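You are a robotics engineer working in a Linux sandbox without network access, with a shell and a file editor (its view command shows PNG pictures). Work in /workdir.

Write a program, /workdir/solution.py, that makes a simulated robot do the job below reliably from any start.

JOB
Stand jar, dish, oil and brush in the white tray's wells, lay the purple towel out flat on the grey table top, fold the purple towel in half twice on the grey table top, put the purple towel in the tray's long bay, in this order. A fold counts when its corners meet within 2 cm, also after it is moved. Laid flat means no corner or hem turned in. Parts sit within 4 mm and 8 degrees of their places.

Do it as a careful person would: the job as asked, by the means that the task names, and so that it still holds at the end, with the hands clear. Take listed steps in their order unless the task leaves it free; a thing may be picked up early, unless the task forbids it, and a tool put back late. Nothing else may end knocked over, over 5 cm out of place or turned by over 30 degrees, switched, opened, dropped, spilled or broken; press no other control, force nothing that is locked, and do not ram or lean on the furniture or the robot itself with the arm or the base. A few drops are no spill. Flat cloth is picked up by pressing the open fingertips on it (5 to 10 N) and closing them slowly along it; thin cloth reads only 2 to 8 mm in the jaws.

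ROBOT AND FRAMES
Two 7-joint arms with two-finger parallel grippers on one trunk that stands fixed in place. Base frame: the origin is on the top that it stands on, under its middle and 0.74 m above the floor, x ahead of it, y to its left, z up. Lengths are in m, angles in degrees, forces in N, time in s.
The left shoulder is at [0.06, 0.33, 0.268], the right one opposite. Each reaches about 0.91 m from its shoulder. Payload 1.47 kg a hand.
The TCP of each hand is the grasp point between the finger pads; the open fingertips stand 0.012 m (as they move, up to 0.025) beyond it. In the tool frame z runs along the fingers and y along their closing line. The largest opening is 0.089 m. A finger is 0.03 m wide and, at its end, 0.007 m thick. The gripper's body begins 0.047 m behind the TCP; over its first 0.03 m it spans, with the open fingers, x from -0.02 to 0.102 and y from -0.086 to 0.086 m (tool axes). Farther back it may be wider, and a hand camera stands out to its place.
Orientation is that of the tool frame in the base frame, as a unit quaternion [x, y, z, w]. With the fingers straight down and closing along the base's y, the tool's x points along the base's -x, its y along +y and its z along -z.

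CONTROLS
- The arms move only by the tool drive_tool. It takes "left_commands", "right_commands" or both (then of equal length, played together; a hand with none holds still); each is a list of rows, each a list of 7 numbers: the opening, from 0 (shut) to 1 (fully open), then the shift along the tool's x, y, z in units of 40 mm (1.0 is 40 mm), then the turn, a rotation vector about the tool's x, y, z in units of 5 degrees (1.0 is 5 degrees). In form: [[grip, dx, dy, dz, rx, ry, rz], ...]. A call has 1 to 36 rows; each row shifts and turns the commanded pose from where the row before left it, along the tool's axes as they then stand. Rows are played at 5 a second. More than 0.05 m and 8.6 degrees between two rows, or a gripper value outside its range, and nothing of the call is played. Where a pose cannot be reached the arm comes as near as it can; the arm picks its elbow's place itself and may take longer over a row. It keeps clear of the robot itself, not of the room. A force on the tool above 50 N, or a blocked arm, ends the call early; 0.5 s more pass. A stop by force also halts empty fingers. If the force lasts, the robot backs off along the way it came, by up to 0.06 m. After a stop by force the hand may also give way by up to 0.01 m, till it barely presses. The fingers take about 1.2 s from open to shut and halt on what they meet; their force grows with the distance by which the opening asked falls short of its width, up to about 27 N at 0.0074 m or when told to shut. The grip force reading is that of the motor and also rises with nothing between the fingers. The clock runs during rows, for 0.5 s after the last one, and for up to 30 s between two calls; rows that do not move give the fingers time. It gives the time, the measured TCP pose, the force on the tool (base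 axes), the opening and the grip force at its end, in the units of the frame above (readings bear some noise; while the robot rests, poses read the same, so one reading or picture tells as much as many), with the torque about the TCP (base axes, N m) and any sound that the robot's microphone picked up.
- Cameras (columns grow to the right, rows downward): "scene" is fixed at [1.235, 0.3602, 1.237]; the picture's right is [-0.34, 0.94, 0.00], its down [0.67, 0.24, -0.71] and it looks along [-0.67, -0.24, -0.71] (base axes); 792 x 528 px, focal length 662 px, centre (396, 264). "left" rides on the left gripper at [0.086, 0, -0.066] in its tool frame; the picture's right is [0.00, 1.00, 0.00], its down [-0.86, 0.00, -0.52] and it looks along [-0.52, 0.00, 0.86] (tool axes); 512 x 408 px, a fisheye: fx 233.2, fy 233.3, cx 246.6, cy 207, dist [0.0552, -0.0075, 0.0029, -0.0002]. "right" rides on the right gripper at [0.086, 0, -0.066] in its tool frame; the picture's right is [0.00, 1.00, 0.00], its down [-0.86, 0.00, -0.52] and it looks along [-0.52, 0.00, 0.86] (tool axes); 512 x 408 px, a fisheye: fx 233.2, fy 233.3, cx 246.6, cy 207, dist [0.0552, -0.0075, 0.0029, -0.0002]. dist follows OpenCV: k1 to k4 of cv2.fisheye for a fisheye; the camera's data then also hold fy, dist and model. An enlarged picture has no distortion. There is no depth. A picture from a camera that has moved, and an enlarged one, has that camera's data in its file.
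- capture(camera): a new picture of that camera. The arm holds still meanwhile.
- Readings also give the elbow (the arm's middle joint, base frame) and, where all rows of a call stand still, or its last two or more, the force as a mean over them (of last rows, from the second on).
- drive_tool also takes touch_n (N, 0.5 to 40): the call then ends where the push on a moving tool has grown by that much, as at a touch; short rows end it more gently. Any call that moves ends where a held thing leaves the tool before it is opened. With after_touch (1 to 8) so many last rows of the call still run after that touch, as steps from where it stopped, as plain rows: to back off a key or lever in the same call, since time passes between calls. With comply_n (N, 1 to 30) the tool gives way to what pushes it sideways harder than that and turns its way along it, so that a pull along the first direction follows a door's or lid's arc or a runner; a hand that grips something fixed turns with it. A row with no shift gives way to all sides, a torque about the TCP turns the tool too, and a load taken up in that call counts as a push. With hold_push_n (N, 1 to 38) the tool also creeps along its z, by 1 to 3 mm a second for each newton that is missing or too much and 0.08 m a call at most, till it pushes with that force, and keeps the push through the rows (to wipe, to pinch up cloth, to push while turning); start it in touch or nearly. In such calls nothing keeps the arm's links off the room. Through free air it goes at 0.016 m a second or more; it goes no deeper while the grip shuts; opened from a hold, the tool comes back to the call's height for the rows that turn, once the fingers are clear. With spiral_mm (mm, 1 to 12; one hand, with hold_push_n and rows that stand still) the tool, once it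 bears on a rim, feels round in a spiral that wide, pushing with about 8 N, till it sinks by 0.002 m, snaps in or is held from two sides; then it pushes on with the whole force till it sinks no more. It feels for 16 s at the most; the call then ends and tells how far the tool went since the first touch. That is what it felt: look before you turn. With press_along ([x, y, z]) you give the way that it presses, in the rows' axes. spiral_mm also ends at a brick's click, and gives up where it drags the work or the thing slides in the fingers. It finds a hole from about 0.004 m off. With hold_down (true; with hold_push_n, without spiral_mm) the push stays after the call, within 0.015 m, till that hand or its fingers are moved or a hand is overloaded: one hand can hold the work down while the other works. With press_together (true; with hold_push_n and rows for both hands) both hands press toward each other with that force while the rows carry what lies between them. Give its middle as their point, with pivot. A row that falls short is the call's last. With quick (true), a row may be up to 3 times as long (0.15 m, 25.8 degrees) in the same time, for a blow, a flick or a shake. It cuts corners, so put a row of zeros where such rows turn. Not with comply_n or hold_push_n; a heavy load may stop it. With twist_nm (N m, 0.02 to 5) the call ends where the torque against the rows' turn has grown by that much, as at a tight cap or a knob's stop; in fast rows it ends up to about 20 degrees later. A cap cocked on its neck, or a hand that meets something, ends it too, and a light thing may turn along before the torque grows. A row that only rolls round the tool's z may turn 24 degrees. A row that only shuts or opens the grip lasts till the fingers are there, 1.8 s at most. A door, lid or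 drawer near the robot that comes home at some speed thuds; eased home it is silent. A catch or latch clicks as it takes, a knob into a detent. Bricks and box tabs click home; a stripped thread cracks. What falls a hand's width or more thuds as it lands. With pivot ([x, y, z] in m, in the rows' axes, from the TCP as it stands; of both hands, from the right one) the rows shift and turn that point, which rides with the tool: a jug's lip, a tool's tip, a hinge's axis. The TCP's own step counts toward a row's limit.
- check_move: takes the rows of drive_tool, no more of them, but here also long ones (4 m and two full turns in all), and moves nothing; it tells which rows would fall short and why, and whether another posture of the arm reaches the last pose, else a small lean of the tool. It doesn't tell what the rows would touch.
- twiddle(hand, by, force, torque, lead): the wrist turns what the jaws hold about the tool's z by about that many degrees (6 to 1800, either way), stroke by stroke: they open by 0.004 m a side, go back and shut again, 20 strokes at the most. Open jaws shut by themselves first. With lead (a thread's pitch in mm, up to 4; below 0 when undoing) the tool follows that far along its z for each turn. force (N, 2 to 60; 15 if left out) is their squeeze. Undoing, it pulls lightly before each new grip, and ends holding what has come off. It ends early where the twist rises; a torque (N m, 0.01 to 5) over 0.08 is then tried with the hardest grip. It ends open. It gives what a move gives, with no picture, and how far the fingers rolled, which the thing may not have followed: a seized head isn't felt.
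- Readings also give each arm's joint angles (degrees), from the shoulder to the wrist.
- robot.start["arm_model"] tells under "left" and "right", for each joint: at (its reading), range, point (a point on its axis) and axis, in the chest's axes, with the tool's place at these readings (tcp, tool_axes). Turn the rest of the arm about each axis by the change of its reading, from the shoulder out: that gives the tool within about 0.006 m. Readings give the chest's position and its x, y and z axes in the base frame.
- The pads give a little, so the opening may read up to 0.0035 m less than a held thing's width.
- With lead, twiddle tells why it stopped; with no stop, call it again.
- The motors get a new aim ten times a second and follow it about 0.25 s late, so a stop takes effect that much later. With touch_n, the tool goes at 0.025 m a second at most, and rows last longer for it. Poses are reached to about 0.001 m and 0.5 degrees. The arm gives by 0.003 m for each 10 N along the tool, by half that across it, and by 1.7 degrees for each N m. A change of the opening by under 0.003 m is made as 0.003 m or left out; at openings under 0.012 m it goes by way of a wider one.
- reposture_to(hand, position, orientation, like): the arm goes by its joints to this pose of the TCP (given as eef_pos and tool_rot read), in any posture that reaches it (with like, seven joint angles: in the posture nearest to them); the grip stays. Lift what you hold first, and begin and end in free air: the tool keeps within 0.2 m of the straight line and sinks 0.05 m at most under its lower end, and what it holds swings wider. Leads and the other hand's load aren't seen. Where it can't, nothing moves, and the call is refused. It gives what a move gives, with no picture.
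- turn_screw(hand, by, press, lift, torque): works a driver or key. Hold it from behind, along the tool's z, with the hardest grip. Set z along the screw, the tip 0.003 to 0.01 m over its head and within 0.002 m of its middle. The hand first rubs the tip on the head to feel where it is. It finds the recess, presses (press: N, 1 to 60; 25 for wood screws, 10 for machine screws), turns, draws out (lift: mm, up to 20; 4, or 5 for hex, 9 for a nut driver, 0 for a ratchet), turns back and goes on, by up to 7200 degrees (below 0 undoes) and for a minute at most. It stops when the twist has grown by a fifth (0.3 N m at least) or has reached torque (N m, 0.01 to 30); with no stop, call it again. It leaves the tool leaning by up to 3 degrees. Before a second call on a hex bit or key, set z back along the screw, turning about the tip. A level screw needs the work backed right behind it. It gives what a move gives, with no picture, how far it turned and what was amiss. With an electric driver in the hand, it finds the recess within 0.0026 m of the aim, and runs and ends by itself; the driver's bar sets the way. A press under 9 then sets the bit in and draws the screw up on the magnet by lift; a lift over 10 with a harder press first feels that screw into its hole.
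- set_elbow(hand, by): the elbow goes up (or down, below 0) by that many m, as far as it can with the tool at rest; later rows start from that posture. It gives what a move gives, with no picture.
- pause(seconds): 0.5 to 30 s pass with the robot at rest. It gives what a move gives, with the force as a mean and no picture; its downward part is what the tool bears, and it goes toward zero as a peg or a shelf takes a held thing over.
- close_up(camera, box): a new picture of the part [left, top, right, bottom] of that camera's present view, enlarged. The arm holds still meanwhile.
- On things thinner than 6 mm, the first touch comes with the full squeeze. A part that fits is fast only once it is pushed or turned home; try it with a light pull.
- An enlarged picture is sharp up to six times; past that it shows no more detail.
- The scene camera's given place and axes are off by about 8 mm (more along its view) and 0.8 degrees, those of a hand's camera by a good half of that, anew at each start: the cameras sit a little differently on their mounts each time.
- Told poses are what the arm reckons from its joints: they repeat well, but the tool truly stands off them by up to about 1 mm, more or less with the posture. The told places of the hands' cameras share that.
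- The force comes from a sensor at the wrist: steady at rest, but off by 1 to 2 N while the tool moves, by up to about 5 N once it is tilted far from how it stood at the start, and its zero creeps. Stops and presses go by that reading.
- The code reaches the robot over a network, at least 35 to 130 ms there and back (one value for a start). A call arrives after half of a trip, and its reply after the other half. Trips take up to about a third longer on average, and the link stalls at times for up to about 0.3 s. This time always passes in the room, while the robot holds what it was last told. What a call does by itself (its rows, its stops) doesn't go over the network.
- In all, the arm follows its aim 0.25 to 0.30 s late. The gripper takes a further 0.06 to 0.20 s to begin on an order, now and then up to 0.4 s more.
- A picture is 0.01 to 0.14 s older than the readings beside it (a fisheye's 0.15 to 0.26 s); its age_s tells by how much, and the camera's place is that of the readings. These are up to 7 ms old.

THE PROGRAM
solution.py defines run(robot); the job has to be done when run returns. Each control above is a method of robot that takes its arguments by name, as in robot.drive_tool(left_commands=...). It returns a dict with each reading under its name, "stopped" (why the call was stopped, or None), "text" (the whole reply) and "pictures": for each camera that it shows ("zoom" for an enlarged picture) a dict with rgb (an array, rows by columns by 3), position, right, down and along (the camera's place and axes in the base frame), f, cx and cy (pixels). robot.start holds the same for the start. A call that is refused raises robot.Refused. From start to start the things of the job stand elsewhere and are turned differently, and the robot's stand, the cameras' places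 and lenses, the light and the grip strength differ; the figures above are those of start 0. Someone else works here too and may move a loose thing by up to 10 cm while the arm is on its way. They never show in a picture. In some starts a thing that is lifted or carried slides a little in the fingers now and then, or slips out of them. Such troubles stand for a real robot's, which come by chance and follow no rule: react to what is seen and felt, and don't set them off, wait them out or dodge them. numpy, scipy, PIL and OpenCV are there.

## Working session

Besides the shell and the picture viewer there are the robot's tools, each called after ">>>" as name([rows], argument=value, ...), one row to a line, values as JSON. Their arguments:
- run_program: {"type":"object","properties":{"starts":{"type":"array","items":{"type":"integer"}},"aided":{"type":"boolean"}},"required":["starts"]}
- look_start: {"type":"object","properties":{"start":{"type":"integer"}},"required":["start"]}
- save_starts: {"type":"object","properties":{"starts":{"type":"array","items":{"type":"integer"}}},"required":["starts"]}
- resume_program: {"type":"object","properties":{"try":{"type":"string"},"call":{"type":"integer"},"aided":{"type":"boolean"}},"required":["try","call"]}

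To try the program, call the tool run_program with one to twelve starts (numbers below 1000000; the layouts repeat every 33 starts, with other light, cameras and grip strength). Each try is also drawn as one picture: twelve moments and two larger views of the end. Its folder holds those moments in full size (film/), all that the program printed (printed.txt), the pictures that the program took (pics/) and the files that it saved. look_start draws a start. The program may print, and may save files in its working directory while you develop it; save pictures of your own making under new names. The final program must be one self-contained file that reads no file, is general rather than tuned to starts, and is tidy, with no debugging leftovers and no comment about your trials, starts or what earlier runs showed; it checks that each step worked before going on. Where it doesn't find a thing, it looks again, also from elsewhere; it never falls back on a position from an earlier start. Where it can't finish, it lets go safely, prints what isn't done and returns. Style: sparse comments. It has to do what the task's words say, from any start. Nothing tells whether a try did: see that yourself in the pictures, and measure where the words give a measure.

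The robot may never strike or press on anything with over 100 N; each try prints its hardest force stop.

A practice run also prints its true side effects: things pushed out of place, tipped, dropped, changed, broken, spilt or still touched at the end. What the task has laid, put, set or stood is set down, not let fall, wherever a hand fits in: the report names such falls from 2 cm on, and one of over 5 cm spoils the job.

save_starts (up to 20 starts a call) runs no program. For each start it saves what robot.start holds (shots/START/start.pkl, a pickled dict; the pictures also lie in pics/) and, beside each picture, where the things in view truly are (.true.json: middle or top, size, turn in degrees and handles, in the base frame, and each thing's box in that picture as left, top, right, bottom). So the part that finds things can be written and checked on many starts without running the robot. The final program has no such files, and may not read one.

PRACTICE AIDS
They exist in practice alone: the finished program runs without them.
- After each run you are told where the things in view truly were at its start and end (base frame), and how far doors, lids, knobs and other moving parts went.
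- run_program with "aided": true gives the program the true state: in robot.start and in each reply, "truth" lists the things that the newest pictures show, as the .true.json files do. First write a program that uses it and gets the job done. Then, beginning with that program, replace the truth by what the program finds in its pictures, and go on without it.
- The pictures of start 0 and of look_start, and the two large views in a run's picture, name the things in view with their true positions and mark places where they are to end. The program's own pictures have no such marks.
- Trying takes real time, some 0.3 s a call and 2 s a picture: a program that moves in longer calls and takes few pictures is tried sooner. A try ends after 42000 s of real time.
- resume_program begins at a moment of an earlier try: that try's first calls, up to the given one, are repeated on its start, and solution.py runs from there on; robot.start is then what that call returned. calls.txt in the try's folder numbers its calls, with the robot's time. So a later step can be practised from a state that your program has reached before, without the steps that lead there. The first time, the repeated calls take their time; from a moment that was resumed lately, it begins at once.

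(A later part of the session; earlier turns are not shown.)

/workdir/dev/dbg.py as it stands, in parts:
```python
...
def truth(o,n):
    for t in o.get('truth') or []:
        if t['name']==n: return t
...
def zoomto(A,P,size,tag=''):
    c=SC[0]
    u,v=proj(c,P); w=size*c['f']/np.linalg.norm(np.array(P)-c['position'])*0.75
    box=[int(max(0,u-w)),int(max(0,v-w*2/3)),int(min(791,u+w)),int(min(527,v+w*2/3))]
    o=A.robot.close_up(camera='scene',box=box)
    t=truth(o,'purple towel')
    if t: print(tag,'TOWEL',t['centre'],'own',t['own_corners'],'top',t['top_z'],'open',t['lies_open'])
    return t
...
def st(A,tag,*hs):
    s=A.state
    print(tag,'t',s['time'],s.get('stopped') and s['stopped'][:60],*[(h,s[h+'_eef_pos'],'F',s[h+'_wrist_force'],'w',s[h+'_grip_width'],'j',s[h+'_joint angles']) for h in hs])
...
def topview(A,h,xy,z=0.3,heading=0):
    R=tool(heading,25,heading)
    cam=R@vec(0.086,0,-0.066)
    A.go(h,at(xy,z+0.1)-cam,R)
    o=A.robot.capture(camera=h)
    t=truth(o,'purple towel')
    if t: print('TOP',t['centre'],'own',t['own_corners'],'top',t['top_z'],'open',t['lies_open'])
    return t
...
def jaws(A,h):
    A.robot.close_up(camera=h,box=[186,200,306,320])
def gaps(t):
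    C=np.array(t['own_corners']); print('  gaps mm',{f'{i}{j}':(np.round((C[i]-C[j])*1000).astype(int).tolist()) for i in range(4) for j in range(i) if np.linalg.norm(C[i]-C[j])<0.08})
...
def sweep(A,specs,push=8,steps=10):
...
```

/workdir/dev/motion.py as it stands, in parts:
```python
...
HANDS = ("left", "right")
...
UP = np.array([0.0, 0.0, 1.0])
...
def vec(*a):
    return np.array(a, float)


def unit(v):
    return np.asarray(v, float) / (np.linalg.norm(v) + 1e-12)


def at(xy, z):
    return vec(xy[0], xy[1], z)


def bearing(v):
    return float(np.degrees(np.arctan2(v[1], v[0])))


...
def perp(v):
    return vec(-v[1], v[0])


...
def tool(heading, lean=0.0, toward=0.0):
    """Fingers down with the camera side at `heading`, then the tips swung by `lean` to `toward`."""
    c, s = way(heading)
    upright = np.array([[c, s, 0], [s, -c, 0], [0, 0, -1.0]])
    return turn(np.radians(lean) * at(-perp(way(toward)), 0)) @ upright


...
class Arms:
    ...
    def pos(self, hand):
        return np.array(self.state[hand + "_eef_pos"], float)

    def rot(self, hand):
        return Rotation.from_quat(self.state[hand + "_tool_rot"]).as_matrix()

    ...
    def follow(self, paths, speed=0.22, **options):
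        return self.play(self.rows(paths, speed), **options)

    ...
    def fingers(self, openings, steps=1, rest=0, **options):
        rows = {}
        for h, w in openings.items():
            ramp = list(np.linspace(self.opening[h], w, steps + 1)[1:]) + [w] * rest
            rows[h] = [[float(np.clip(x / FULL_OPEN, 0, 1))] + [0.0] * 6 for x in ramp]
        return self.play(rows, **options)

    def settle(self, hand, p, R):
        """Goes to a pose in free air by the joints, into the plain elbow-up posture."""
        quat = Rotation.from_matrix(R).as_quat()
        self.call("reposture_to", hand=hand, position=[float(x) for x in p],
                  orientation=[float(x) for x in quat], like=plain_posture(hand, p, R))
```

View /workdir/tmp/a.jpg

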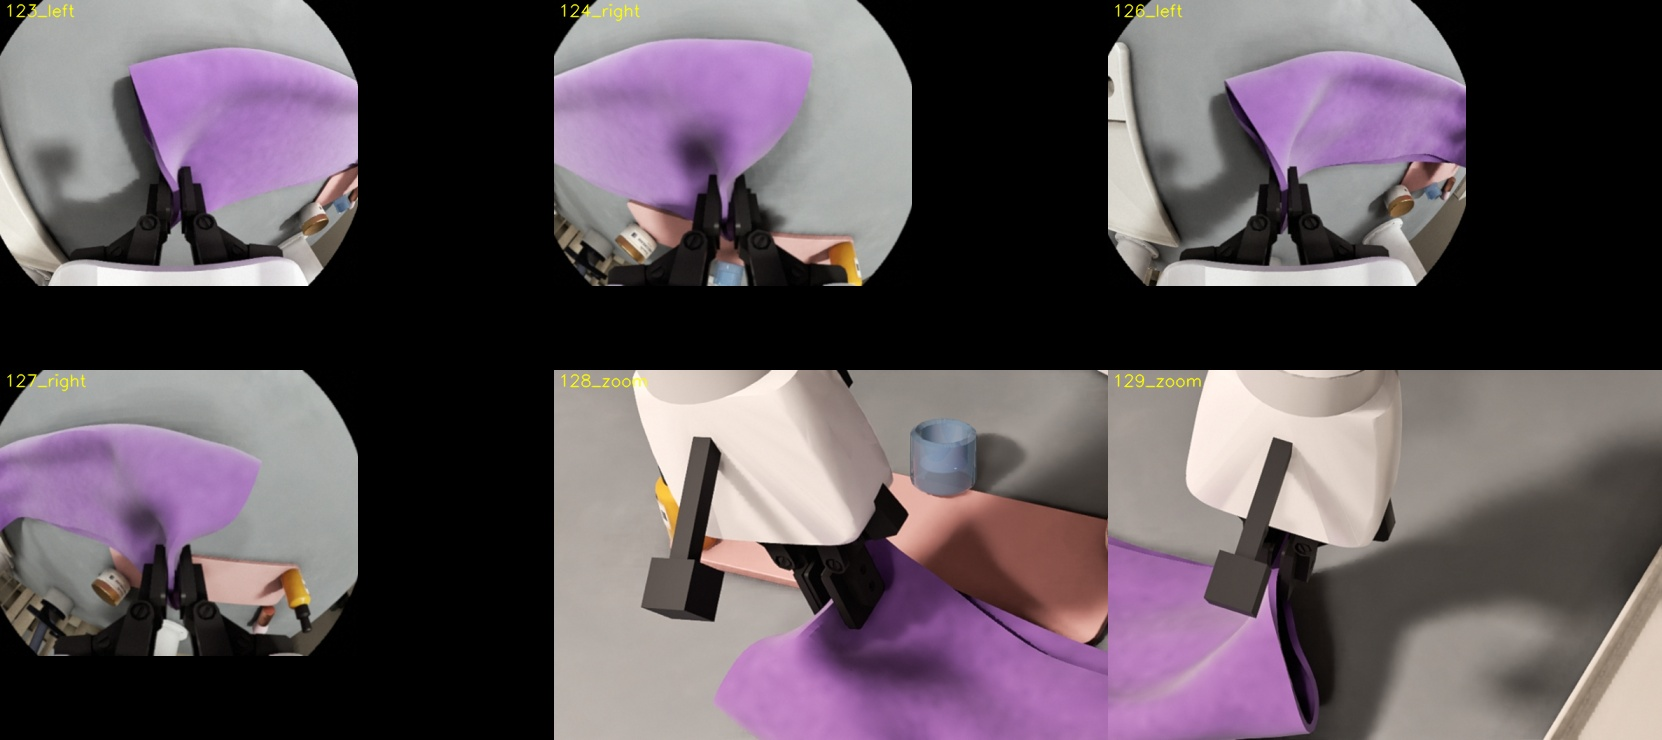

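```bash
cd /workdir && ls -la . dev tmp runs && cat dev/motion.py && cat dev/cam.py
```

```text
.:
total 48
drwxr-xr-x  8 agent agent  4096 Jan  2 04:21 .
drwxr-xr-x 22 root  root   4096 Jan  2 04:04 ..
drwxr-xr-x  2 agent agent  4096 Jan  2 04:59 dev
drwxr-xr-x  2 agent agent  4096 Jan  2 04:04 pics
drwxr-xr-x 13 agent agent  4096 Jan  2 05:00 runs
drwxr-xr-x 42 agent agent  4096 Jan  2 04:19 shots
-rw-r--r--  1 agent agent 15211 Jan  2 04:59 solution.py
drwxr-xr-x  3 agent agent  4096 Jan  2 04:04 start0
drwxr-xr-x  2 agent agent  4096 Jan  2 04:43 tmp

dev:
total 80
drwxr-xr-x 2 agent agent 4096 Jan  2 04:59 .
drwxr-xr-x 8 agent agent 4096 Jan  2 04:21 ..
-rw-r--r-- 1 agent agent 3197 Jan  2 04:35 cam.py
-rw-r--r-- 1 agent agent 4442 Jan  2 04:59 dbg.py
-rw-r--r-- 1 agent agent  789 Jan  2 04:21 e1.py
-rw-r--r-- 1 agent agent 1154 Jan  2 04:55 e10.py
-rw-r--r-- 1 agent agent  803 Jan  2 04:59 e11.py
-rw-r--r-- 1 agent agent 1648 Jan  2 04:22 e2.py
-rw-r--r-- 1 agent agent  872 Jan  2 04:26 e3.py
-rw-r--r-- 1 agent agent 1145 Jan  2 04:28 e4.py
-rw-r--r-- 1 agent agent  450 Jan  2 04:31 e5.py
-rw-r--r-- 1 agent agent  711 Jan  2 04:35 e6.py
-rw-r--r-- 1 agent agent 1048 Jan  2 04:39 e7.py
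-rw-r--r-- 1 agent agent 1109 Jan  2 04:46 e8.py
-rw-r--r-- 1 agent agent 1293 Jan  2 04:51 e9.py
-rw-r--r-- 1 agent agent 3046 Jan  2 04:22 lib0.py
-rwxr-xr-x 1 agent agent  117 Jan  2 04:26 mk.sh
-rw-r--r-- 1 agent agent 6769 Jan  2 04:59 motion.py

runs:
total 52
drwxr-xr-x 13 agent agent 4096 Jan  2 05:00 .
drwxr-xr-x  8 agent agent 4096 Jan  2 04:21 ..
drwxr-xr-x  4 agent agent 4096 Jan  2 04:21 003_start0
drwxr-xr-x  4 agent agent 4096 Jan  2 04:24 004_start0
drwxr-xr-x  4 agent agent 4096 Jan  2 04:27 005_start0
drwxr-xr-x  4 agent agent 4096 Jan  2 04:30 006_start0
drwxr-xr-x  4 agent agent 4096 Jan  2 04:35 007_start0
drwxr-xr-x  4 agent agent 4096 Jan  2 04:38 008_start0
drwxr-xr-x  4 agent agent 4096 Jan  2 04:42 009_start0
drwxr-xr-x  4 agent agent 4096 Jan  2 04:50 010_start0
drwxr-xr-x  4 agent agent 4096 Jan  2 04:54 011_start0
drwxr-xr-x  4 agent agent 4096 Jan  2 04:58 012_start0
drwxr-xr-x  4 agent agent 4096 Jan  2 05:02 013_start0

tmp:
total 3128
drwxr-xr-x 2 agent agent    4096 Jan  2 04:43 .
drwxr-xr-x 8 agent agent    4096 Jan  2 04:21 ..
-rw-r--r-- 1 agent agent  193922 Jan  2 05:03 a.jpg
-rw-r--r-- 1 agent agent  983432 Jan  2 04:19 m0.jpg
-rw-r--r-- 1 agent agent 1029834 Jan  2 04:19 m1.jpg
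-rw-r--r-- 1 agent agent  965364 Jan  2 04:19 m2.jpg
-rw-r--r-- 1 agent agent     417 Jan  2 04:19 montage.py
-rw-r--r-- 1 agent agent     844 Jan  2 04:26 show.py
-rw-r--r-- 1 agent agent    1872 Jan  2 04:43 space.py
import numpy as np
import cv2
from scipy import ndimage
from scipy.optimize import least_squares
from scipy.spatial.transform import Rotation

HANDS = ("left", "right")
SHOULDER = {"left": np.array([0.06, 0.33]), "right": np.array([0.06, -0.33])}
FULL_OPEN = 0.0887
UP = np.array([0.0, 0.0, 1.0])


class Failed(Exception):
    pass


# ---------------------------------------------------------------- geometry

def vec(*a):
    return np.array(a, float)


def unit(v):
    return np.asarray(v, float) / (np.linalg.norm(v) + 1e-12)


def at(xy, z):
    return vec(xy[0], xy[1], z)


def bearing(v):
    return float(np.degrees(np.arctan2(v[1], v[0])))


def way(deg):
    return vec(np.cos(np.radians(deg)), np.sin(np.radians(deg)))


def wrap(deg):
    return (deg + 180.0) % 360.0 - 180.0


def perp(v):
    return vec(-v[1], v[0])


def turn(rotvec):
    return Rotation.from_rotvec(rotvec).as_matrix()


def tool(heading, lean=0.0, toward=0.0):
    """Fingers down with the camera side at `heading`, then the tips swung by `lean` to `toward`."""
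    c, s = way(heading)
    upright = np.array([[c, s, 0], [s, -c, 0], [0, 0, -1.0]])
    return turn(np.radians(lean) * at(-perp(way(toward)), 0)) @ upright


def split(R):
    """The heading and the swing (a level rotation vector) that make up a tool orientation."""
    axis = np.cross(-UP, R[:, 2])
    swing = unit(axis) * np.arctan2(np.linalg.norm(axis), -R[2, 2])
    return bearing((turn(-swing) @ R)[:, 0]), swing


def tip_reach(width):
    """How far the fingertips stand beyond the TCP at this opening."""
    return float(np.interp(width, [0, 0.013, 0.026, 0.04, 0.062, 0.075, 0.089],
                           [0.0245, 0.0251, 0.025, 0.0241, 0.0205, 0.017, 0.0123]))


# ---------------------------------------------------------------- arms

def plain_posture(hand, p, R):
    """Joint angles near to those that reach a pose with the whole arm in one upright plane."""
    flange = p - 0.247 * R[:, 2]
    out = flange[:2] - SHOULDER[hand]
    pitch = np.arctan2(R[:2, 2] @ unit(out), -R[2, 2])
    r, z = np.linalg.norm(out) - 0.076 * np.cos(pitch), flange[2] - 0.268 - 0.076 * np.sin(pitch)
    upper, fore = 0.2977, 0.3512
    span = np.clip(np.hypot(r, z), 0.1, 0.645)
    j2 = np.degrees(np.arctan2(r, z) - np.arccos((upper ** 2 + span ** 2 - fore ** 2) / (2 * upper * span))) - 10.2
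    j4 = 202.9 - np.degrees(np.arccos((upper ** 2 + fore ** 2 - span ** 2) / (2 * upper * fore)))
    side = 1 if hand == "right" else -1
    roll = wrap(split(R)[0] - bearing(out))
    return [float(x) for x in (side * bearing(out), j2, 0, j4, 0, 180 - j2 - j4 - np.degrees(pitch), -side * roll)]


class Arms:
    def __init__(self, robot):
        self.robot = robot
        self.state = dict(robot.start)
        self.opening = {h: min(robot.start[h + "_grip_width"], FULL_OPEN) for h in HANDS}

    def call(self, name, **args):
        reply = getattr(self.robot, name)(**args)
        self.state.update({k: v for k, v in reply.items() if k != "pictures"})
        return reply

    def pos(self, hand):
        return np.array(self.state[hand + "_eef_pos"], float)

    def rot(self, hand):
        return Rotation.from_quat(self.state[hand + "_tool_rot"]).as_matrix()

    def width(self, hand):
        return self.state[hand + "_grip_width"]

    def force(self, hand):
        return np.array(self.state[hand + "_wrist_force"], float)

    @staticmethod
    def _between(hand, a, b):
        """Poses from a to b; the heading takes the way round that the last joint allows."""
        (p0, R0), (p1, R1) = a, b
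        (h0, s0), (h1, s1) = split(R0), split(R1)
        az0, az1 = (bearing(p[:2] - SHOULDER[hand]) for p in (p0, p1))
        sweep = wrap(az1 - az0) + wrap(h1 - az1) - wrap(h0 - az0)
        if abs(wrap(h1 - h0)) < 12:
            sweep = wrap(h1 - h0)
        angle = abs(sweep) + np.degrees(np.linalg.norm(s1 - s0))
        return (lambda t: (p0 + t * (p1 - p0), turn(s0 + t * (s1 - s0)) @ tool(h0 + t * sweep))), angle

    def rows(self, paths, speed, spin=7.5):
        """paths: hand -> waypoints (position, orientation[, opening]), the same number for each hand."""
        pose = {h: (self.pos(h), self.rot(h)) for h in paths}
        opening = dict(self.opening)
        rows = {h: [] for h in paths}
        for k in range(len(next(iter(paths.values())))):
            legs, n = {}, 1
            for h in paths:
                p, R = paths[h][k][:2]
                legs[h], angle = self._between(h, pose[h], (np.asarray(p, float), R))
                n = max(n, int(np.ceil(np.linalg.norm(p - pose[h][0]) / (speed / 5) - 0.05)),
                        int(np.ceil(angle / spin)))
            for h in paths:
                first = opening[h]
                opening[h] = paths[h][k][2] if len(paths[h][k]) > 2 else first
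                for i in range(1, n + 1):
                    (p0, R0), (p, R) = pose[h], legs[h](i / n)
                    grip = np.clip((first + (opening[h] - first) * i / n) / FULL_OPEN, 0, 1)
                    spun = Rotation.from_matrix(R0.T @ R).as_rotvec(degrees=True)
                    rows[h].append([float(x) for x in (grip, *(R0.T @ (p - p0) / 0.04), *(spun / 5))])
                    pose[h] = (p, R)
        return rows

    def play(self, rows, **options):
        """Plays the rows; returns why they were stopped, or None."""
        n = len(next(iter(rows.values())))
        for i in range(0, n, 36):
            reply = self.call("drive_tool", **{h + "_commands": r[i:i + 36] for h, r in rows.items()}, **options)
            for h, r in rows.items():
                self.opening[h] = r[i:i + 36][-1][0] * FULL_OPEN
            if reply["stopped"]:
                return reply["stopped"]
        return None

    def follow(self, paths, speed=0.22, **options):
        return self.play(self.rows(paths, speed), **options)

    def go(self, hand, p, R=None, opening=None, speed=0.22, **options):
        point = (p, self.rot(hand) if R is None else R) + (() if opening is None else (opening,))
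        return self.follow({hand: [point]}, speed, **options)

    def fingers(self, openings, steps=1, rest=0, **options):
        rows = {}
        for h, w in openings.items():
            ramp = list(np.linspace(self.opening[h], w, steps + 1)[1:]) + [w] * rest
            rows[h] = [[float(np.clip(x / FULL_OPEN, 0, 1))] + [0.0] * 6 for x in ramp]
        return self.play(rows, **options)

    def settle(self, hand, p, R):
        """Goes to a pose in free air by the joints, into the plain elbow-up posture."""
        quat = Rotation.from_matrix(R).as_quat()
        self.call("reposture_to", hand=hand, position=[float(x) for x in p],
                  orientation=[float(x) for x in quat], like=plain_posture(hand, p, R))


# ---------------------------------------------------------------- cameras

class View:
    """A picture with its camera; `fix` (turn, shift in the camera's axes) corrects the told mounting."""

    def __init__(self, pic, fix=np.zeros(6)):
        self.pic = pic
        self.rgb = np.asarray(pic["rgb"])
        self.f = vec(pic["f"], pic.get("fy", pic["f"]))
        self.centre = vec(pic["cx"], pic["cy"]) - 0.5
        self.dist = np.asarray(pic["dist"], float) if pic.get("model") == "fisheye" else None
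        u, _, vt = np.linalg.svd(np.array([pic["right"], pic["down"], pic["along"]], float).T)
        self.told = (u @ vt, np.array(pic["position"], float))
        self.mount(fix)

    def mount(self, fix):
        self.axes = self.told[0] @ turn(fix[:3])
        self.origin = self.told[1] + self.told[0] @ fix[3:]

    def _bend(self, t):
        return t * (1 + sum(k * t ** (2 * i + 2) for i, k in enumerate(self.dist)))

    def project(self, points):
        c = (np.asarray(points, float) - self.origin) @ self.axes
        if self.dist is None:
            flat = c[..., :2] / np.maximum(c[..., 2:], 1e-4)
        else:
            r = np.linalg.norm(c[..., :2], axis=-1, keepdims=True) + 1e-12
            flat = c[..., :2] / r * self._bend(np.minimum(np.arctan2(r, c[..., 2:]), 1.6))
        return flat * self.f + self.centre

    def rays(self, pixels):
        flat = (np.asarray(pixels, float) - self.centre) / self.f
        if self.dist is None:
            c = np.concatenate([flat, np.ones_like(flat[..., :1])], -1)
        else:
            r = np.linalg.norm(flat, axis=-1, keepdims=True) + 1e-12
            table = np.linspace(0, 1.6, 400)
            t = np.interp(r, self._bend(table), table)
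            c = np.concatenate([flat / r * np.sin(t), np.cos(t)], -1)
        return c / np.linalg.norm(c, axis=-1, keepdims=True) @ self.axes.T

    def on_plane(self, pixels, z):
        d = self.rays(pixels)
        return self.origin + d * (z - self.origin[2]) / np.minimum(d[..., 2:], -1e-3)

    def sees(self, points, margin=0):
        uv = self.project(points)
        h, w = self.rgb.shape[:2]
        ok = (uv > margin).all(-1) & (uv[..., 0] < w - 1 - margin) & (uv[..., 1] < h - 1 - margin)
        return ok if self.dist is None else ok & (np.linalg.norm(uv - self.centre, axis=-1) < 255 - margin)

    def sample(self, points, image=None):
        uv = self.project(points).astype(np.float32)
        return cv2.remap(self.rgb if image is None else image, uv[..., 0], uv[..., 1], cv2.INTER_LINEAR)


class Grid:
    """A level raster over the table: rows run along x, columns along y."""

    def __init__(self, low, high, cell):
        self.low, self.cell = vec(*low[:2]), cell
        self.shape = tuple(np.ceil((vec(*high[:2]) - self.low) / cell).astype(int))

    def points(self, z):
        i, j = np.indices(self.shape)
        return np.dstack([self.low[0] + i * self.cell, self.low[1] + j * self.cell, np.full(self.shape, z)])

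    def metres(self, cols_rows):
        return self.low + np.asarray(cols_rows, float)[..., ::-1] * self.cell

    def cells(self, xy):
        return ((np.asarray(xy)[..., :2] - self.low) / self.cell)[..., ::-1]
```

```bash
cd /workdir && cat dev/dbg.py && cat dev/mk.sh && cat tmp/show.py && for f in dev/e9.py dev/e10.py dev/e11.py; do echo "#### $f"; cat $f; done
```

```text
import time, pickle
np.set_printoptions(precision=4, suppress=True, linewidth=200)
def truth(o,n):
    for t in o.get('truth') or []:
        if t['name']==n: return t
def proj(c,P):
    d=np.array(P)-c['position']; x,y,z=d@c['right'],d@c['down'],d@c['along']
    return c['cx']+c['f']*x/z, c['cy']+c['f']*y/z
def zoomto(A,P,size,tag=''):
    c=SC[0]
    u,v=proj(c,P); w=size*c['f']/np.linalg.norm(np.array(P)-c['position'])*0.75
    box=[int(max(0,u-w)),int(max(0,v-w*2/3)),int(min(791,u+w)),int(min(527,v+w*2/3))]
    o=A.robot.close_up(camera='scene',box=box)
    t=truth(o,'purple towel')
    if t: print(tag,'TOWEL',t['centre'],'own',t['own_corners'],'top',t['top_z'],'open',t['lies_open'])
    return t
SC=[dict(position=vec(1.235,0.3602,1.237),right=vec(-0.3351,0.9422,0),down=vec(0.6661,0.2369,-0.7073),along=vec(-0.6664,-0.237,-0.707),f=661.6,cx=396,cy=264)]
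def st(A,tag,*hs):
    s=A.state
    print(tag,'t',s['time'],s.get('stopped') and s['stopped'][:60],*[(h,s[h+'_eef_pos'],'F',s[h+'_wrist_force'],'w',s[h+'_grip_width'],'j',s[h+'_joint angles']) for h in hs])
def pinch(A,h,xy,heading,w=0.05,push=8,lean=0,toward=0,steps=8,z=0.08):
    R=tool(heading,lean,toward)
    A.follow({h:[(at(xy,z),R,w),(at(xy,0.042),R,w)]})
    A.go(h,at(xy,0.005),touch_n=3); st(A,'touch',h)
    A.fingers({h:0},steps=steps,rest=2,hold_push_n=push); st(A,'closed',h)
    return A.width(h)>0.002
def topview(A,h,xy,z=0.3,heading=0):
    R=tool(heading,25,heading)
    cam=R@vec(0.086,0,-0.066)
    A.go(h,at(xy,z+0.1)-cam,R)
    o=A.robot.capture(camera=h)
    t=truth(o,'purple towel')
    if t: print('TOP',t['centre'],'own',t['own_corners'],'top',t['top_z'],'open',t['lies_open'])
    return t
def purple0(rgb):
    f=rgb.astype(np.float32)+4
    r,g,b=f[...,0],f[...,1],f[...,2]
    return (np.minimum(r/g-1,(b/g-1)/1.6)).astype(np.float32)
def outline0(pic,z=0.004):
    v=View(pic); G=Grid((0.0,-0.66),(0.7,0.3),0.001)
    m=(v.sample(G.points(z),purple0(cv2.GaussianBlur(v.rgb,(0,0),0.7)))>0.12).astype(np.uint8)
    cs,_=cv2.findContours(m,cv2.RETR_EXTERNAL,cv2.CHAIN_APPROX_NONE)
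    return G.metres(max(cs,key=cv2.contourArea)[:,0])
def corner0(P,c):
    i=int(np.argmin(np.linalg.norm(P-c[:2],axis=1))); n=len(P)
    return [unit(P[(i+s*45)%n]-P[(i+s*10)%n]) for s in (1,-1)]
def edgepinch(A,h,c,e,o,pref,s=0.022,inset=0.008,**kw):
    n=perp(e); n=n if n@o>0 else -n
    hd=min((bearing(e),bearing(-e)),key=lambda a:abs(wrap(a-pref)))
    print('edgepinch',c,e,n,hd)
    pinch(A,h,c[:2]+s*e+inset*n,hd,**kw); return hd
def lay2(A,yl,yr,Rl,Rr,length,x0,x1,speed=0.15):
    zt=length+0.045
    pts=[(x0,zt),(x0-0.04,zt-0.045),(x1+0.03,0.05),(x1,0.034)]
    A.follow({'left':[(vec(x,yl,z),Rl) for x,z in pts],'right':[(vec(x,yr,z),Rr) for x,z in pts]},speed); st(A,'laid','left','right')
def letgo(A,hs,w=0.04):
    A.fingers({h:w for h in hs},steps=3,rest=1)
    A.follow({h:[(A.pos(h)+vec(0,0,0.09),A.rot(h))] for h in hs})
def pinch2(A,spots,push=8,steps=8,z0=0.031):
    A.follow({h:[(at(xy,0.09),R,w),(at(xy,z0),R,w)] for h,(xy,R,w) in spots.items()}); st(A,'down',*spots)
    A.fingers({h:0 for h in spots},steps=steps,rest=2,hold_push_n=push); st(A,'closed',*spots)
def jaws(A,h):
    A.robot.close_up(camera=h,box=[186,200,306,320])
def gaps(t):
    C=np.array(t['own_corners']); print('  gaps mm',{f'{i}{j}':(np.round((C[i]-C[j])*1000).astype(int).tolist()) for i in range(4) for j in range(i) if np.linalg.norm(C[i]-C[j])<0.08})
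def sweep_pose(spot,n,hd,lean,w,z):
    """TCP so that the inner pad's tip is at spot, height z"""
    R=tool(hd,lean,bearing(n)); y=R[:,1]*np.sign(R[:2,1]@n)
    return at(spot,z)-y*w/2-R[:,2]*tip_reach(w),R
def sweep(A,specs,push=8,steps=10):
    # spec: spot (inner pad), n, heading, w0, w_end, lean0, lean1, z, pin
    A.follow({h:[(sweep_pose(s['spot'],s['n'],s['hd'],s['l0'],s['w'],0.07)[0],tool(s['hd'],s['l0'],bearing(s['n'])),s['w']),sweep_pose(s['spot'],s['n'],s['hd'],s['l0'],s['w'],s['z']+0.001)] for h,s in specs.items()}); st(A,'down',*specs)
    P={}
    for h,s in specs.items():
        P[h]=[]
        for k in range(1,steps+1):
            f=k/steps; w=s['w']*(1-f); we=max(w,s['we'])
            l=s['l0']+(s['l1']-s['l0'])*((s['w']-we)/(s['w']-s['we']))**2
            p,R=sweep_pose(s['spot']-s['n']*(1-s['pin'])*(s['w']-we)/2,s['n'],s['hd'],l,we,s['z']+0.001)
            P[h].append((p,R,w))
        P[h]+=[P[h][-1]]*2
    A.follow(P,hold_push_n=push); st(A,'closed',*specs)
#!/bin/bash
cd /workdir; cat "$@" > solution.py; python3 -c "import ast;ast.parse(open('solution.py').read())"; date
import sys,glob,os; sys.path.insert(0,'/workdir/tmp')
from montage import *
# usage: show.py rundir [filter] [cols] [scale] [from] [to]
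d=sys.argv[1]
if d=='last': d=sorted(glob.glob('/workdir/runs/*'))[-1]
flt=sys.argv[2] if len(sys.argv)>2 else ''
cols=int(sys.argv[3]) if len(sys.argv)>3 else 3
sc=float(sys.argv[4]) if len(sys.argv)>4 else 0.6
fs=[f for f in sorted(glob.glob(d+'/pics/*.png'),key=lambda f:int(os.path.basename(f).split('_')[0])) if not os.path.basename(f).startswith('000_') and any(x in os.path.basename(f) for x in flt.split(','))]
if len(sys.argv)>5: fs=fs[int(sys.argv[5]):int(sys.argv[6]) if len(sys.argv)>6 else None]
print(len(fs),'pictures')
cv2.imwrite('/workdir/tmp/a.jpg',montage([cv2.resize(cv2.imread(f),None,fx=sc,fy=sc,interpolation=cv2.INTER_AREA) for f in fs],cols,[os.path.basename(f)[:-4] for f in fs]))
#### dev/e9.py
def run(robot):
    A=Arms(robot)
    o=robot.capture(camera='left'); t=truth(o,'purple towel')
    C=np.array(t['own_corners'])[:,:2]
    e=unit(C[3]-C[0]); n=perp(e); n=n if n[0]<0 else -n
    hd={'left':bearing(e),'right':bearing(-e)}
    s=0.024
    sp={'left':(C[0]+s*e+n*0.009,tool(hd['left']),0.05),'right':(C[3]-s*e+n*0.009,tool(hd['right']),0.05)}
    end={'left':C[1]+s*e-n*0.016,'right':C[2]-s*e-n*0.016}
    A.go('right',vec(0.5,-0.4,0.15),tool(90))
    pinch2(A,sp)
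    back=bearing(-n)
    prof=[(0.06,0.065,-10),(0.25,0.11,0),(0.5,0.13,15),(0.75,0.10,30),(0.93,0.06,35),(1,0.040,35)]
    def path(h,prof): return [(at(sp[h][0]+(end[h]+n*0.012-sp[h][0])*f,z),tool(hd[h],l,back)) for f,z,l in prof]
    A.follow({h:path(h,prof[:3]) for h in HANDS},0.1); st(A,'mid',*HANDS)
    for h in HANDS: jaws(A,h)
    zoomto(A,vec(0.45,-0.2,0.0),0.45)
    A.follow({h:path(h,prof[3:]) for h in HANDS},0.1); st(A,'end',*HANDS)
    gaps(zoomto(A,vec(0.40,-0.2,0.0),0.45))
    A.fingers({h:0.022 for h in HANDS},steps=2,rest=2)
    A.follow({h:[(A.pos(h)-A.rot(h)[:,2]*0.04,A.rot(h)),(A.pos(h)-A.rot(h)[:,2]*0.04+UP*0.08,tool(hd[h]))] for h in HANDS},0.1)
    A.go('right',vec(0.45,-0.5,0.2),tool(90))
    t=topview(A,'left',(0.42,-0.12),0.22,-45); gaps(t)
    zoomto(A,vec(0.40,-0.2,0.0),0.4)
#### dev/e10.py
def run(robot):
    A=Arms(robot)
    o=robot.capture(camera='left'); t=truth(o,'purple towel')
    C=np.array(t['own_corners'])[:,:2]
    a=(C[2]+C[3])/2; b=(C[0]+C[1])/2
    n=unit(b-a); e=-perp(n)
    hd=bearing(e)
    p0=a+e*0.06+n*0.012; p1=b+e*0.06-n*0.016
    A.follow({'left':[(vec(0.3,0.25,0.25),tool(-45))],'right':[(at(p0,0.15),tool(hd))]})
    pinch2(A,{'right':(p0,tool(hd),0.06)},z0=0.033)
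    robot.capture(camera='right')
    jaws(A,'right')
    back=bearing(-n)
    prof=[(0.05,0.07,-10),(0.25,0.14,0),(0.5,0.19,15),(0.75,0.13,30),(0.93,0.075,35),(1,0.048,35)]
    def path(prof): return [(at(p0+(p1+n*0.008-p0)*f,z),tool(hd,l,back)) for f,z,l in prof]
    A.follow({'right':path(prof[:3])},0.1); st(A,'mid','right')
    jaws(A,'right')
    zoomto(A,vec(0.40,-0.15,0.05),0.35)
    A.follow({'right':path(prof[3:])},0.1); st(A,'end','right')
    gaps(zoomto(A,vec(0.40,-0.1,0.0),0.3))
    h='right'
    A.fingers({h:0.03},steps=2,rest=2)
    A.follow({h:[(A.pos(h)-A.rot(h)[:,2]*0.04,A.rot(h)),(A.pos(h)-A.rot(h)[:,2]*0.04+UP*0.08,tool(hd))]},0.1)
    t=topview(A,'right',(0.40,-0.1),0.18,0); gaps(t)
    zoomto(A,vec(0.40,-0.1,0.0),0.3)
#### dev/e11.py
def run(robot):
    A=Arms(robot)
    o=robot.capture(camera='left'); t=truth(o,'purple towel')
    C=np.array(t['own_corners'])[:,:2]
    a=(C[2]+C[3])/2; b=(C[0]+C[1])/2
    n=unit(b-a); e=-perp(n)
    hd=bearing(e)
    A.settle('left',at(b+e*0.04,0.2),tool(hd)); A.settle('right',at(a+e*0.04,0.2),tool(hd)); st(A,'settled',*HANDS)
    sweep(A,{'right':dict(spot=a+e*0.04+n*0.038,n=n,hd=hd,w=0.056,we=0.012,l0=5,l1=13,z=0.007,pin=1),
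             'left':dict(spot=b+e*0.04-n*0.04,n=-n,hd=hd,w=0.06,we=0.012,l0=7,l1=7,z=0.007,pin=0)})
    for h in HANDS: robot.capture(camera=h)
    A.follow({h:[(A.pos(h)+UP*0.06+at(s*n,0)*0.02,A.rot(h))] for h,s in (('left',-1),('right',1))},0.1); st(A,'lift',*HANDS)
    for h in HANDS: robot.capture(camera=h)
    zoomto(A,at(a,0.03),0.2);zoomto(A,at(b,0.03),0.2)
```

View /workdir/start0/pics/000_scene.png

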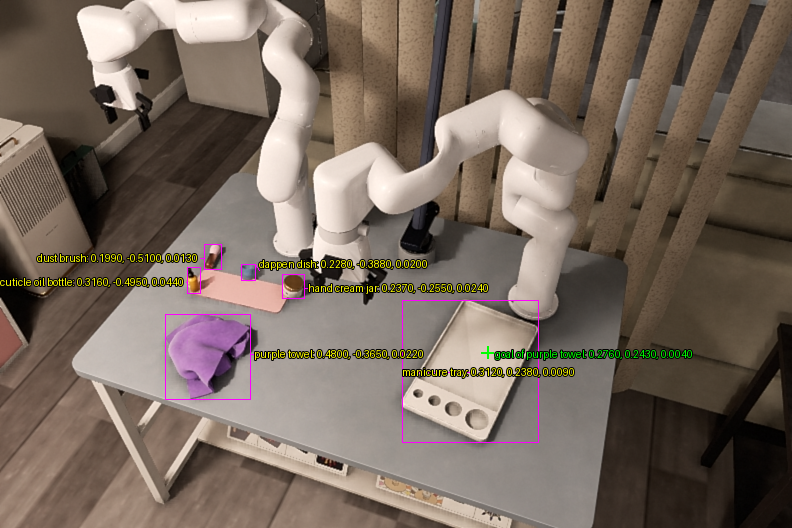

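```bash
cd /workdir && cat runs/013_start0/printed.txt | cut -c1-400 && cat runs/011_start0/printed.txt | cut -c1-400 && cat > dev/e12.py <<'EOF'
def run(robot):
    A=Arms(robot)
    o=robot.capture(camera='left'); t=truth(o,'purple towel')
    C=np.array(t['own_corners'])[:,:2]
    a=(C[2]+C[3])/2; b=(C[0]+C[1])/2
    n=unit(b-a); e=-perp(n)
    hd=bearing(e); h='right'
    A.settle('left',vec(0.35,0.3,0.25),tool(-20)); A.settle('right',at(a+e*0.06,0.15),tool(hd)); st(A,'settled',*HANDS)
    sweep(A,{'right':dict(spot=a+e*0.06+n*0.038,n=n,hd=hd,w=0.056,we=0.012,l0=5,l1=13,z=0.007,pin=1)})
    p0=a+e*0.06+n*0.032; p1=b+e*0.06-n*0.022
    back=bearing(-n)
    def tip(p,z,l):
        R=tool(hd,l,back); return at(p,z)-R[:,2]*0.025,R
    prof=[(0.04,0.045,-10),(0.22,0.115,0),(0.5,0.16,10),(0.75,0.11,20),(0.93,0.055,25),(1,0.024,25)]
    def path(prof): return [tip(p0+(p1-p0)*f,z,l) for f,z,l in prof]
    A.follow({'right':path(prof[:3])},0.1); st(A,'mid','right')
    jaws(A,'right')
    zoomto(A,vec(0.40,-0.15,0.05),0.35)
    A.follow({'right':path(prof[3:])},0.1); st(A,'end','right')
    robot.capture(camera=h)
    gaps(zoomto(A,vec(0.40,-0.1,0.0),0.3))
    A.fingers({h:0.03},steps=2,rest=2)
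    A.follow({h:[(A.pos(h)-A.rot(h)[:,2]*0.04,A.rot(h)),(A.pos(h)-A.rot(h)[:,2]*0.04+UP*0.08,tool(hd))]},0.1)
    t=topview(A,'right',(0.40,-0.1),0.18,0); gaps(t)
    zoomto(A,vec(0.40,-0.1,0.0),0.3)
    print(t)
EOF
dev/mk.sh dev/motion.py dev/cam.py dev/dbg.py dev/e12.py
```

```text
settled t 177.1 None ('left', [0.3551, 0.003, 0.2002], 'F', [0.3, 0.2, -0.3], 'w', 0.0219, 'j', [45.2, -3.9, 2.7, 126.1, 0.1, 57.6, 50.8]) ('right', [0.3766, -0.4073, 0.1995], 'F', [-0.1, -0.2, -0.4], 'w', 0.0216, 'j', [-13.3, -26.6, -0.4, 147.1, -0.2, 59.6, -16.7])
down t 178.8 None ('right', [0.3763, -0.3995, 0.0274], 'F', [-0.5, -0.6, 0.7], 'w', 0.0556, 'j', [-9.5, -0.5, -4.1, 157.6, 11.3, 24.7, -26.8]) ('left', [0.3551, -0.0042, 0.025], 'F', [-0.2, 0.1, 2.5], 'w', 0.06, 'j', [43.6, 15.3, 4.1, 138.4, 9.5, 21.6, 41.9])
closed t 186.9 None ('right', [0.3759, -0.3799, 0.0285], 'F', [0.1, 1.4, 7.1], 'w', 0.008, 'j', [-9.3, 0.3, -4.1, 155.7, 25.7, 30.2, -39.8]) ('left', [0.356, -0.0085, 0.0316], 'F', [0.3, -5.5, 7.5], 'w', 0.0071, 'j', [43.2, 14.5, 4.7, 138.5, 10.3, 21.2, 41.1])
lift t 188.6 None ('left', [0.3558, -0.0254, 0.0854], 'F', [0.4, 0.2, -0.5], 'w', 0.0048, 'j', [45.1, 8.4, 4.0, 134.5, 6.9, 31.8, 46.4]) ('right', [0.3738, -0.3597, 0.0854], 'F', [0.0, -0.8, -0.3], 'w', 0.0077, 'j', [-9.2, -12.1, -2.5, 156.1, 18.3, 40.8, -29.2])
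 TOWEL [0.387, -0.192, 0.023] own [[0.308, -0.025, 0.08], [0.328, -0.029, 0.06], [0.342, -0.358, 0.061], [0.339, -0.37, 0.066]] top 0.083 open 0.43
 TOWEL [0.387, -0.192, 0.023] own [[0.308, -0.025, 0.079], [0.328, -0.029, 0.06], [0.342, -0.358, 0.061], [0.339, -0.37, 0.066]] top 0.083 open 0.43
down t 143.4 None ('left', [0.5727, -0.001, 0.0316], 'F', [0.6, 0.2, 0.1], 'w', 0.05, 'j', [-111.4, -53.0, 132.7, 89.7, 44.1, 57.4, -79.1]) ('right', [0.5927, -0.3641, 0.0321], 'F', [0.2, -0.2, -0.3], 'w', 0.05, 'j', [-32.7, 32.6, 30.7, 112.8, -24.6, 40.9, -79.9])
closed t 152.8 None ('left', [0.5737, -0.0027, 0.0284], 'F', [-1.0, 0.0, 8.1], 'w', 0.0071, 'j', [-111.7, -53.6, 132.9, 89.2, 44.6, 57.4, -79.1]) ('right', [0.5937, -0.3642, 0.028], 'F', [-0.9, 0.4, 8.1], 'w', 0.0071, 'j', [-32.1, 33.0, 30.1, 112.9, -25.5, 39.9, -79.4])
mid t 155.7 None ('left', [0.4411, -0.0099, 0.1244], 'F', [0.2, -0.1, -0.4], 'w', 0.0065, 'j', [-65.4, -30.0, 107.8, 125.8, 28.8, 37.4, -61.9]) ('right', [0.4597, -0.3767, 0.1257], 'F', [-0.1, -0.5, -0.2], 'w', 0.0027, 'j', [-40.6, -13.6, 35.2, 152.2, 23.3, 26.1, -117.9])
 TOWEL [0.429, -0.201, 0.024] own [[0.443, 0.0, 0.115], [0.322, 0.005, 0.003], [0.34, -0.411, 0.003], [0.463, -0.396, 0.119]] top 0.119 open 0.63
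end t 160.5 None ('left', [0.3126, -0.0183, 0.0399], 'F', [0.3, -0.3, -0.3], 'w', 0.0041, 'j', [-36.5, -45.3, 112.5, 147.0, 31.2, 12.1, -32.8]) ('right', [0.3308, -0.3856, 0.0405], 'F', [0.2, -0.5, -0.4], 'w', 0.0027, 'j', [37.7, -40.8, -95.7, 171.2, -142.9, 14.1, -15.5])
 TOWEL [0.392, -0.204, 0.008] own [[0.316, -0.009, 0.032], [0.322, 0.005, 0.003], [0.339, -0.411, 0.003], [0.336, -0.405, 0.034]] top 0.034 open 0.52
  gaps mm {'10': [6, 14, -29], '32': [-3, 6, 31]}
TOP [0.393, -0.204, 0.007] own [[0.308, -0.004, 0.01], [0.322, 0.006, 0.003], [0.339, -0.412, 0.003], [0.334, -0.407, 0.008]] top 0.02 open 0.53
  gaps mm {'10': [14, 10, -7], '32': [-5, 5, 5]}
 TOWEL [0.393, -0.204, 0.007] own [[0.308, -0.004, 0.01], [0.322, 0.006, 0.003], [0.339, -0.412, 0.003], [0.334, -0.407, 0.008]] top 0.02 open 0.53
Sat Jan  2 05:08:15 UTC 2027
```

>>> resume_program(try="011_start0", call=85, aided=true)

```text
start 0: the program ran to its end; ended at 195 s after 16 calls; force stops 0; side effects: none; picture: runs/014_start0/film.png
truly, at the start (base frame, m): manicure tray middle [0.312, 0.238, 0.009], turned -98.0 degrees; hand cream jar middle [0.237, -0.255, 0.024], turned 22.0 degrees; dappen dish middle [0.228, -0.388, 0.02], turned -107.0 degrees; cuticle oil bottle middle [0.316, -0.495, 0.044], turned 0.0 degrees; dust brush middle [0.199, -0.51, 0.013], turned -85.0 degrees; purple towel middle [0.48, -0.365, 0.022], its own corners [[0.4, -0.291, 0.027], [0.607, -0.33, 0.004], [0.48, -0.478, 0.003], [0.477, -0.289, 0.007]], 27% lying open; grey table top top [0.225, -0.05, 0.0], turned 90.0 degrees; tray's long bay top [0.276, 0.243, 0.004], turned -98.0 degrees
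truly, at the end (base frame, m): manicure tray middle [0.312, 0.238, 0.009], turned -98.0 degrees; hand cream jar middle [0.237, -0.255, 0.024], turned 22.0 degrees; dappen dish middle [0.228, -0.388, 0.02], turned -107.0 degrees; cuticle oil bottle middle [0.316, -0.495, 0.044], turned 0.0 degrees; dust brush middle [0.199, -0.51, 0.013], turned -85.0 degrees; purple towel middle [0.383, -0.086, 0.013], its own corners [[0.309, -0.002, 0.007], [0.323, 0.008, 0.003], [0.325, 0.014, 0.03], [0.319, 0.026, 0.008]], 28% lying open; grey table top top [0.225, -0.05, 0.0], turned 90.0 degrees; tray's long bay top [0.276, 0.243, 0.004], turned -98.0 degrees; care board middle [0.279, -0.385, 0.003], turned 93.0 degrees
settled t 177.2 None ('left', [0.3505, 0.3, 0.25], 'F', [0.3, -0.2, -0.3], 'w', 0.0219, 'j', [6.0, -37.0, 0.0, 145.8, -0.1, 70.9, -14.2]) ('right', [0.3958, -0.4063, 0.1501], 'F', [0.5, -0.6, -0.2], 'w', 0.0216, 'j', [-12.3, -18.2, -0.4, 149.1, -0.4, 49.0, -15.4])
down t 178.7 None ('right', [0.3962, -0.3976, 0.0275], 'F', [-0.2, -0.8, 0.6], 'w', 0.0556, 'j', [-9.4, 2.5, -3.3, 153.7, 12.2, 25.7, -26.7])
closed t 182.2 None ('right', [0.3972, -0.3806, 0.0286], 'F', [-0.3, -1.0, 8.3], 'w', 0.0083, 'j', [-10.7, 3.4, -2.1, 151.7, 25.1, 30.7, -38.3])
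mid t 185.6 None ('right', [0.384, -0.191, 0.1814], 'F', [0.5, 0.0, -0.1], 'w', 0.006, 'j', [-0.8, -18.2, 27.6, 141.2, -0.6, 59.1, 22.8])
 TOWEL [0.386, -0.153, 0.05] own [[0.308, -0.007, 0.009], [0.321, 0.004, 0.003], [0.346, -0.214, 0.164], [0.338, -0.213, 0.179]] top 0.183 open 0.3
end t 189.2 None ('right', [0.3755, -0.0079, 0.046], 'F', [0.4, 0.1, 1.0], 'w', 0.0056, 'j', [19.6, 32.1, 37.2, 111.9, -36.7, 68.9, 74.3])
 TOWEL [0.383, -0.088, 0.015] own [[0.309, -0.001, 0.008], [0.322, 0.008, 0.003], [0.338, -0.032, 0.041], [0.329, -0.027, 0.049]] top 0.058 open 0.25
  gaps mm {'10': [13, 9, -5], '20': [29, -31, 33], '21': [16, -40, 38], '30': [20, -26, 41], '31': [7, -35, 46], '32': [-9, 5, 8]}
TOP [0.383, -0.086, 0.013] own [[0.309, -0.002, 0.007], [0.323, 0.008, 0.003], [0.325, 0.014, 0.03], [0.319, 0.026, 0.008]] top 0.042 open 0.28
  gaps mm {'10': [14, 10, -4], '20': [16, 16, 23], '21': [2, 6, 27], '30': [10, 28, 1], '31': [-4, 18, 5], '32': [-6, 12, -22]}
 TOWEL [0.383, -0.086, 0.013] own [[0.309, -0.002, 0.007], [0.323, 0.008, 0.003], [0.325, 0.014, 0.03], [0.319, 0.026, 0.008]] top 0.042 open 0.28
{'name': 'purple towel', 'centre': [0.383, -0.086, 0.013], 'corners': [[0.319, 0.026, 0.008], [0.311, -0.187, 0.02], [0.448, -0.184, 0.01], [0.445, 0.012, 0.04]], 'top_z': 0.042, 'own_corners': [[0.309, -0.002, 0.007], [0.323, 0.008, 0.003], [0.325, 0.014, 0.03], [0.319, 0.026, 0.008]], 'lies_open': 0.28}
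```

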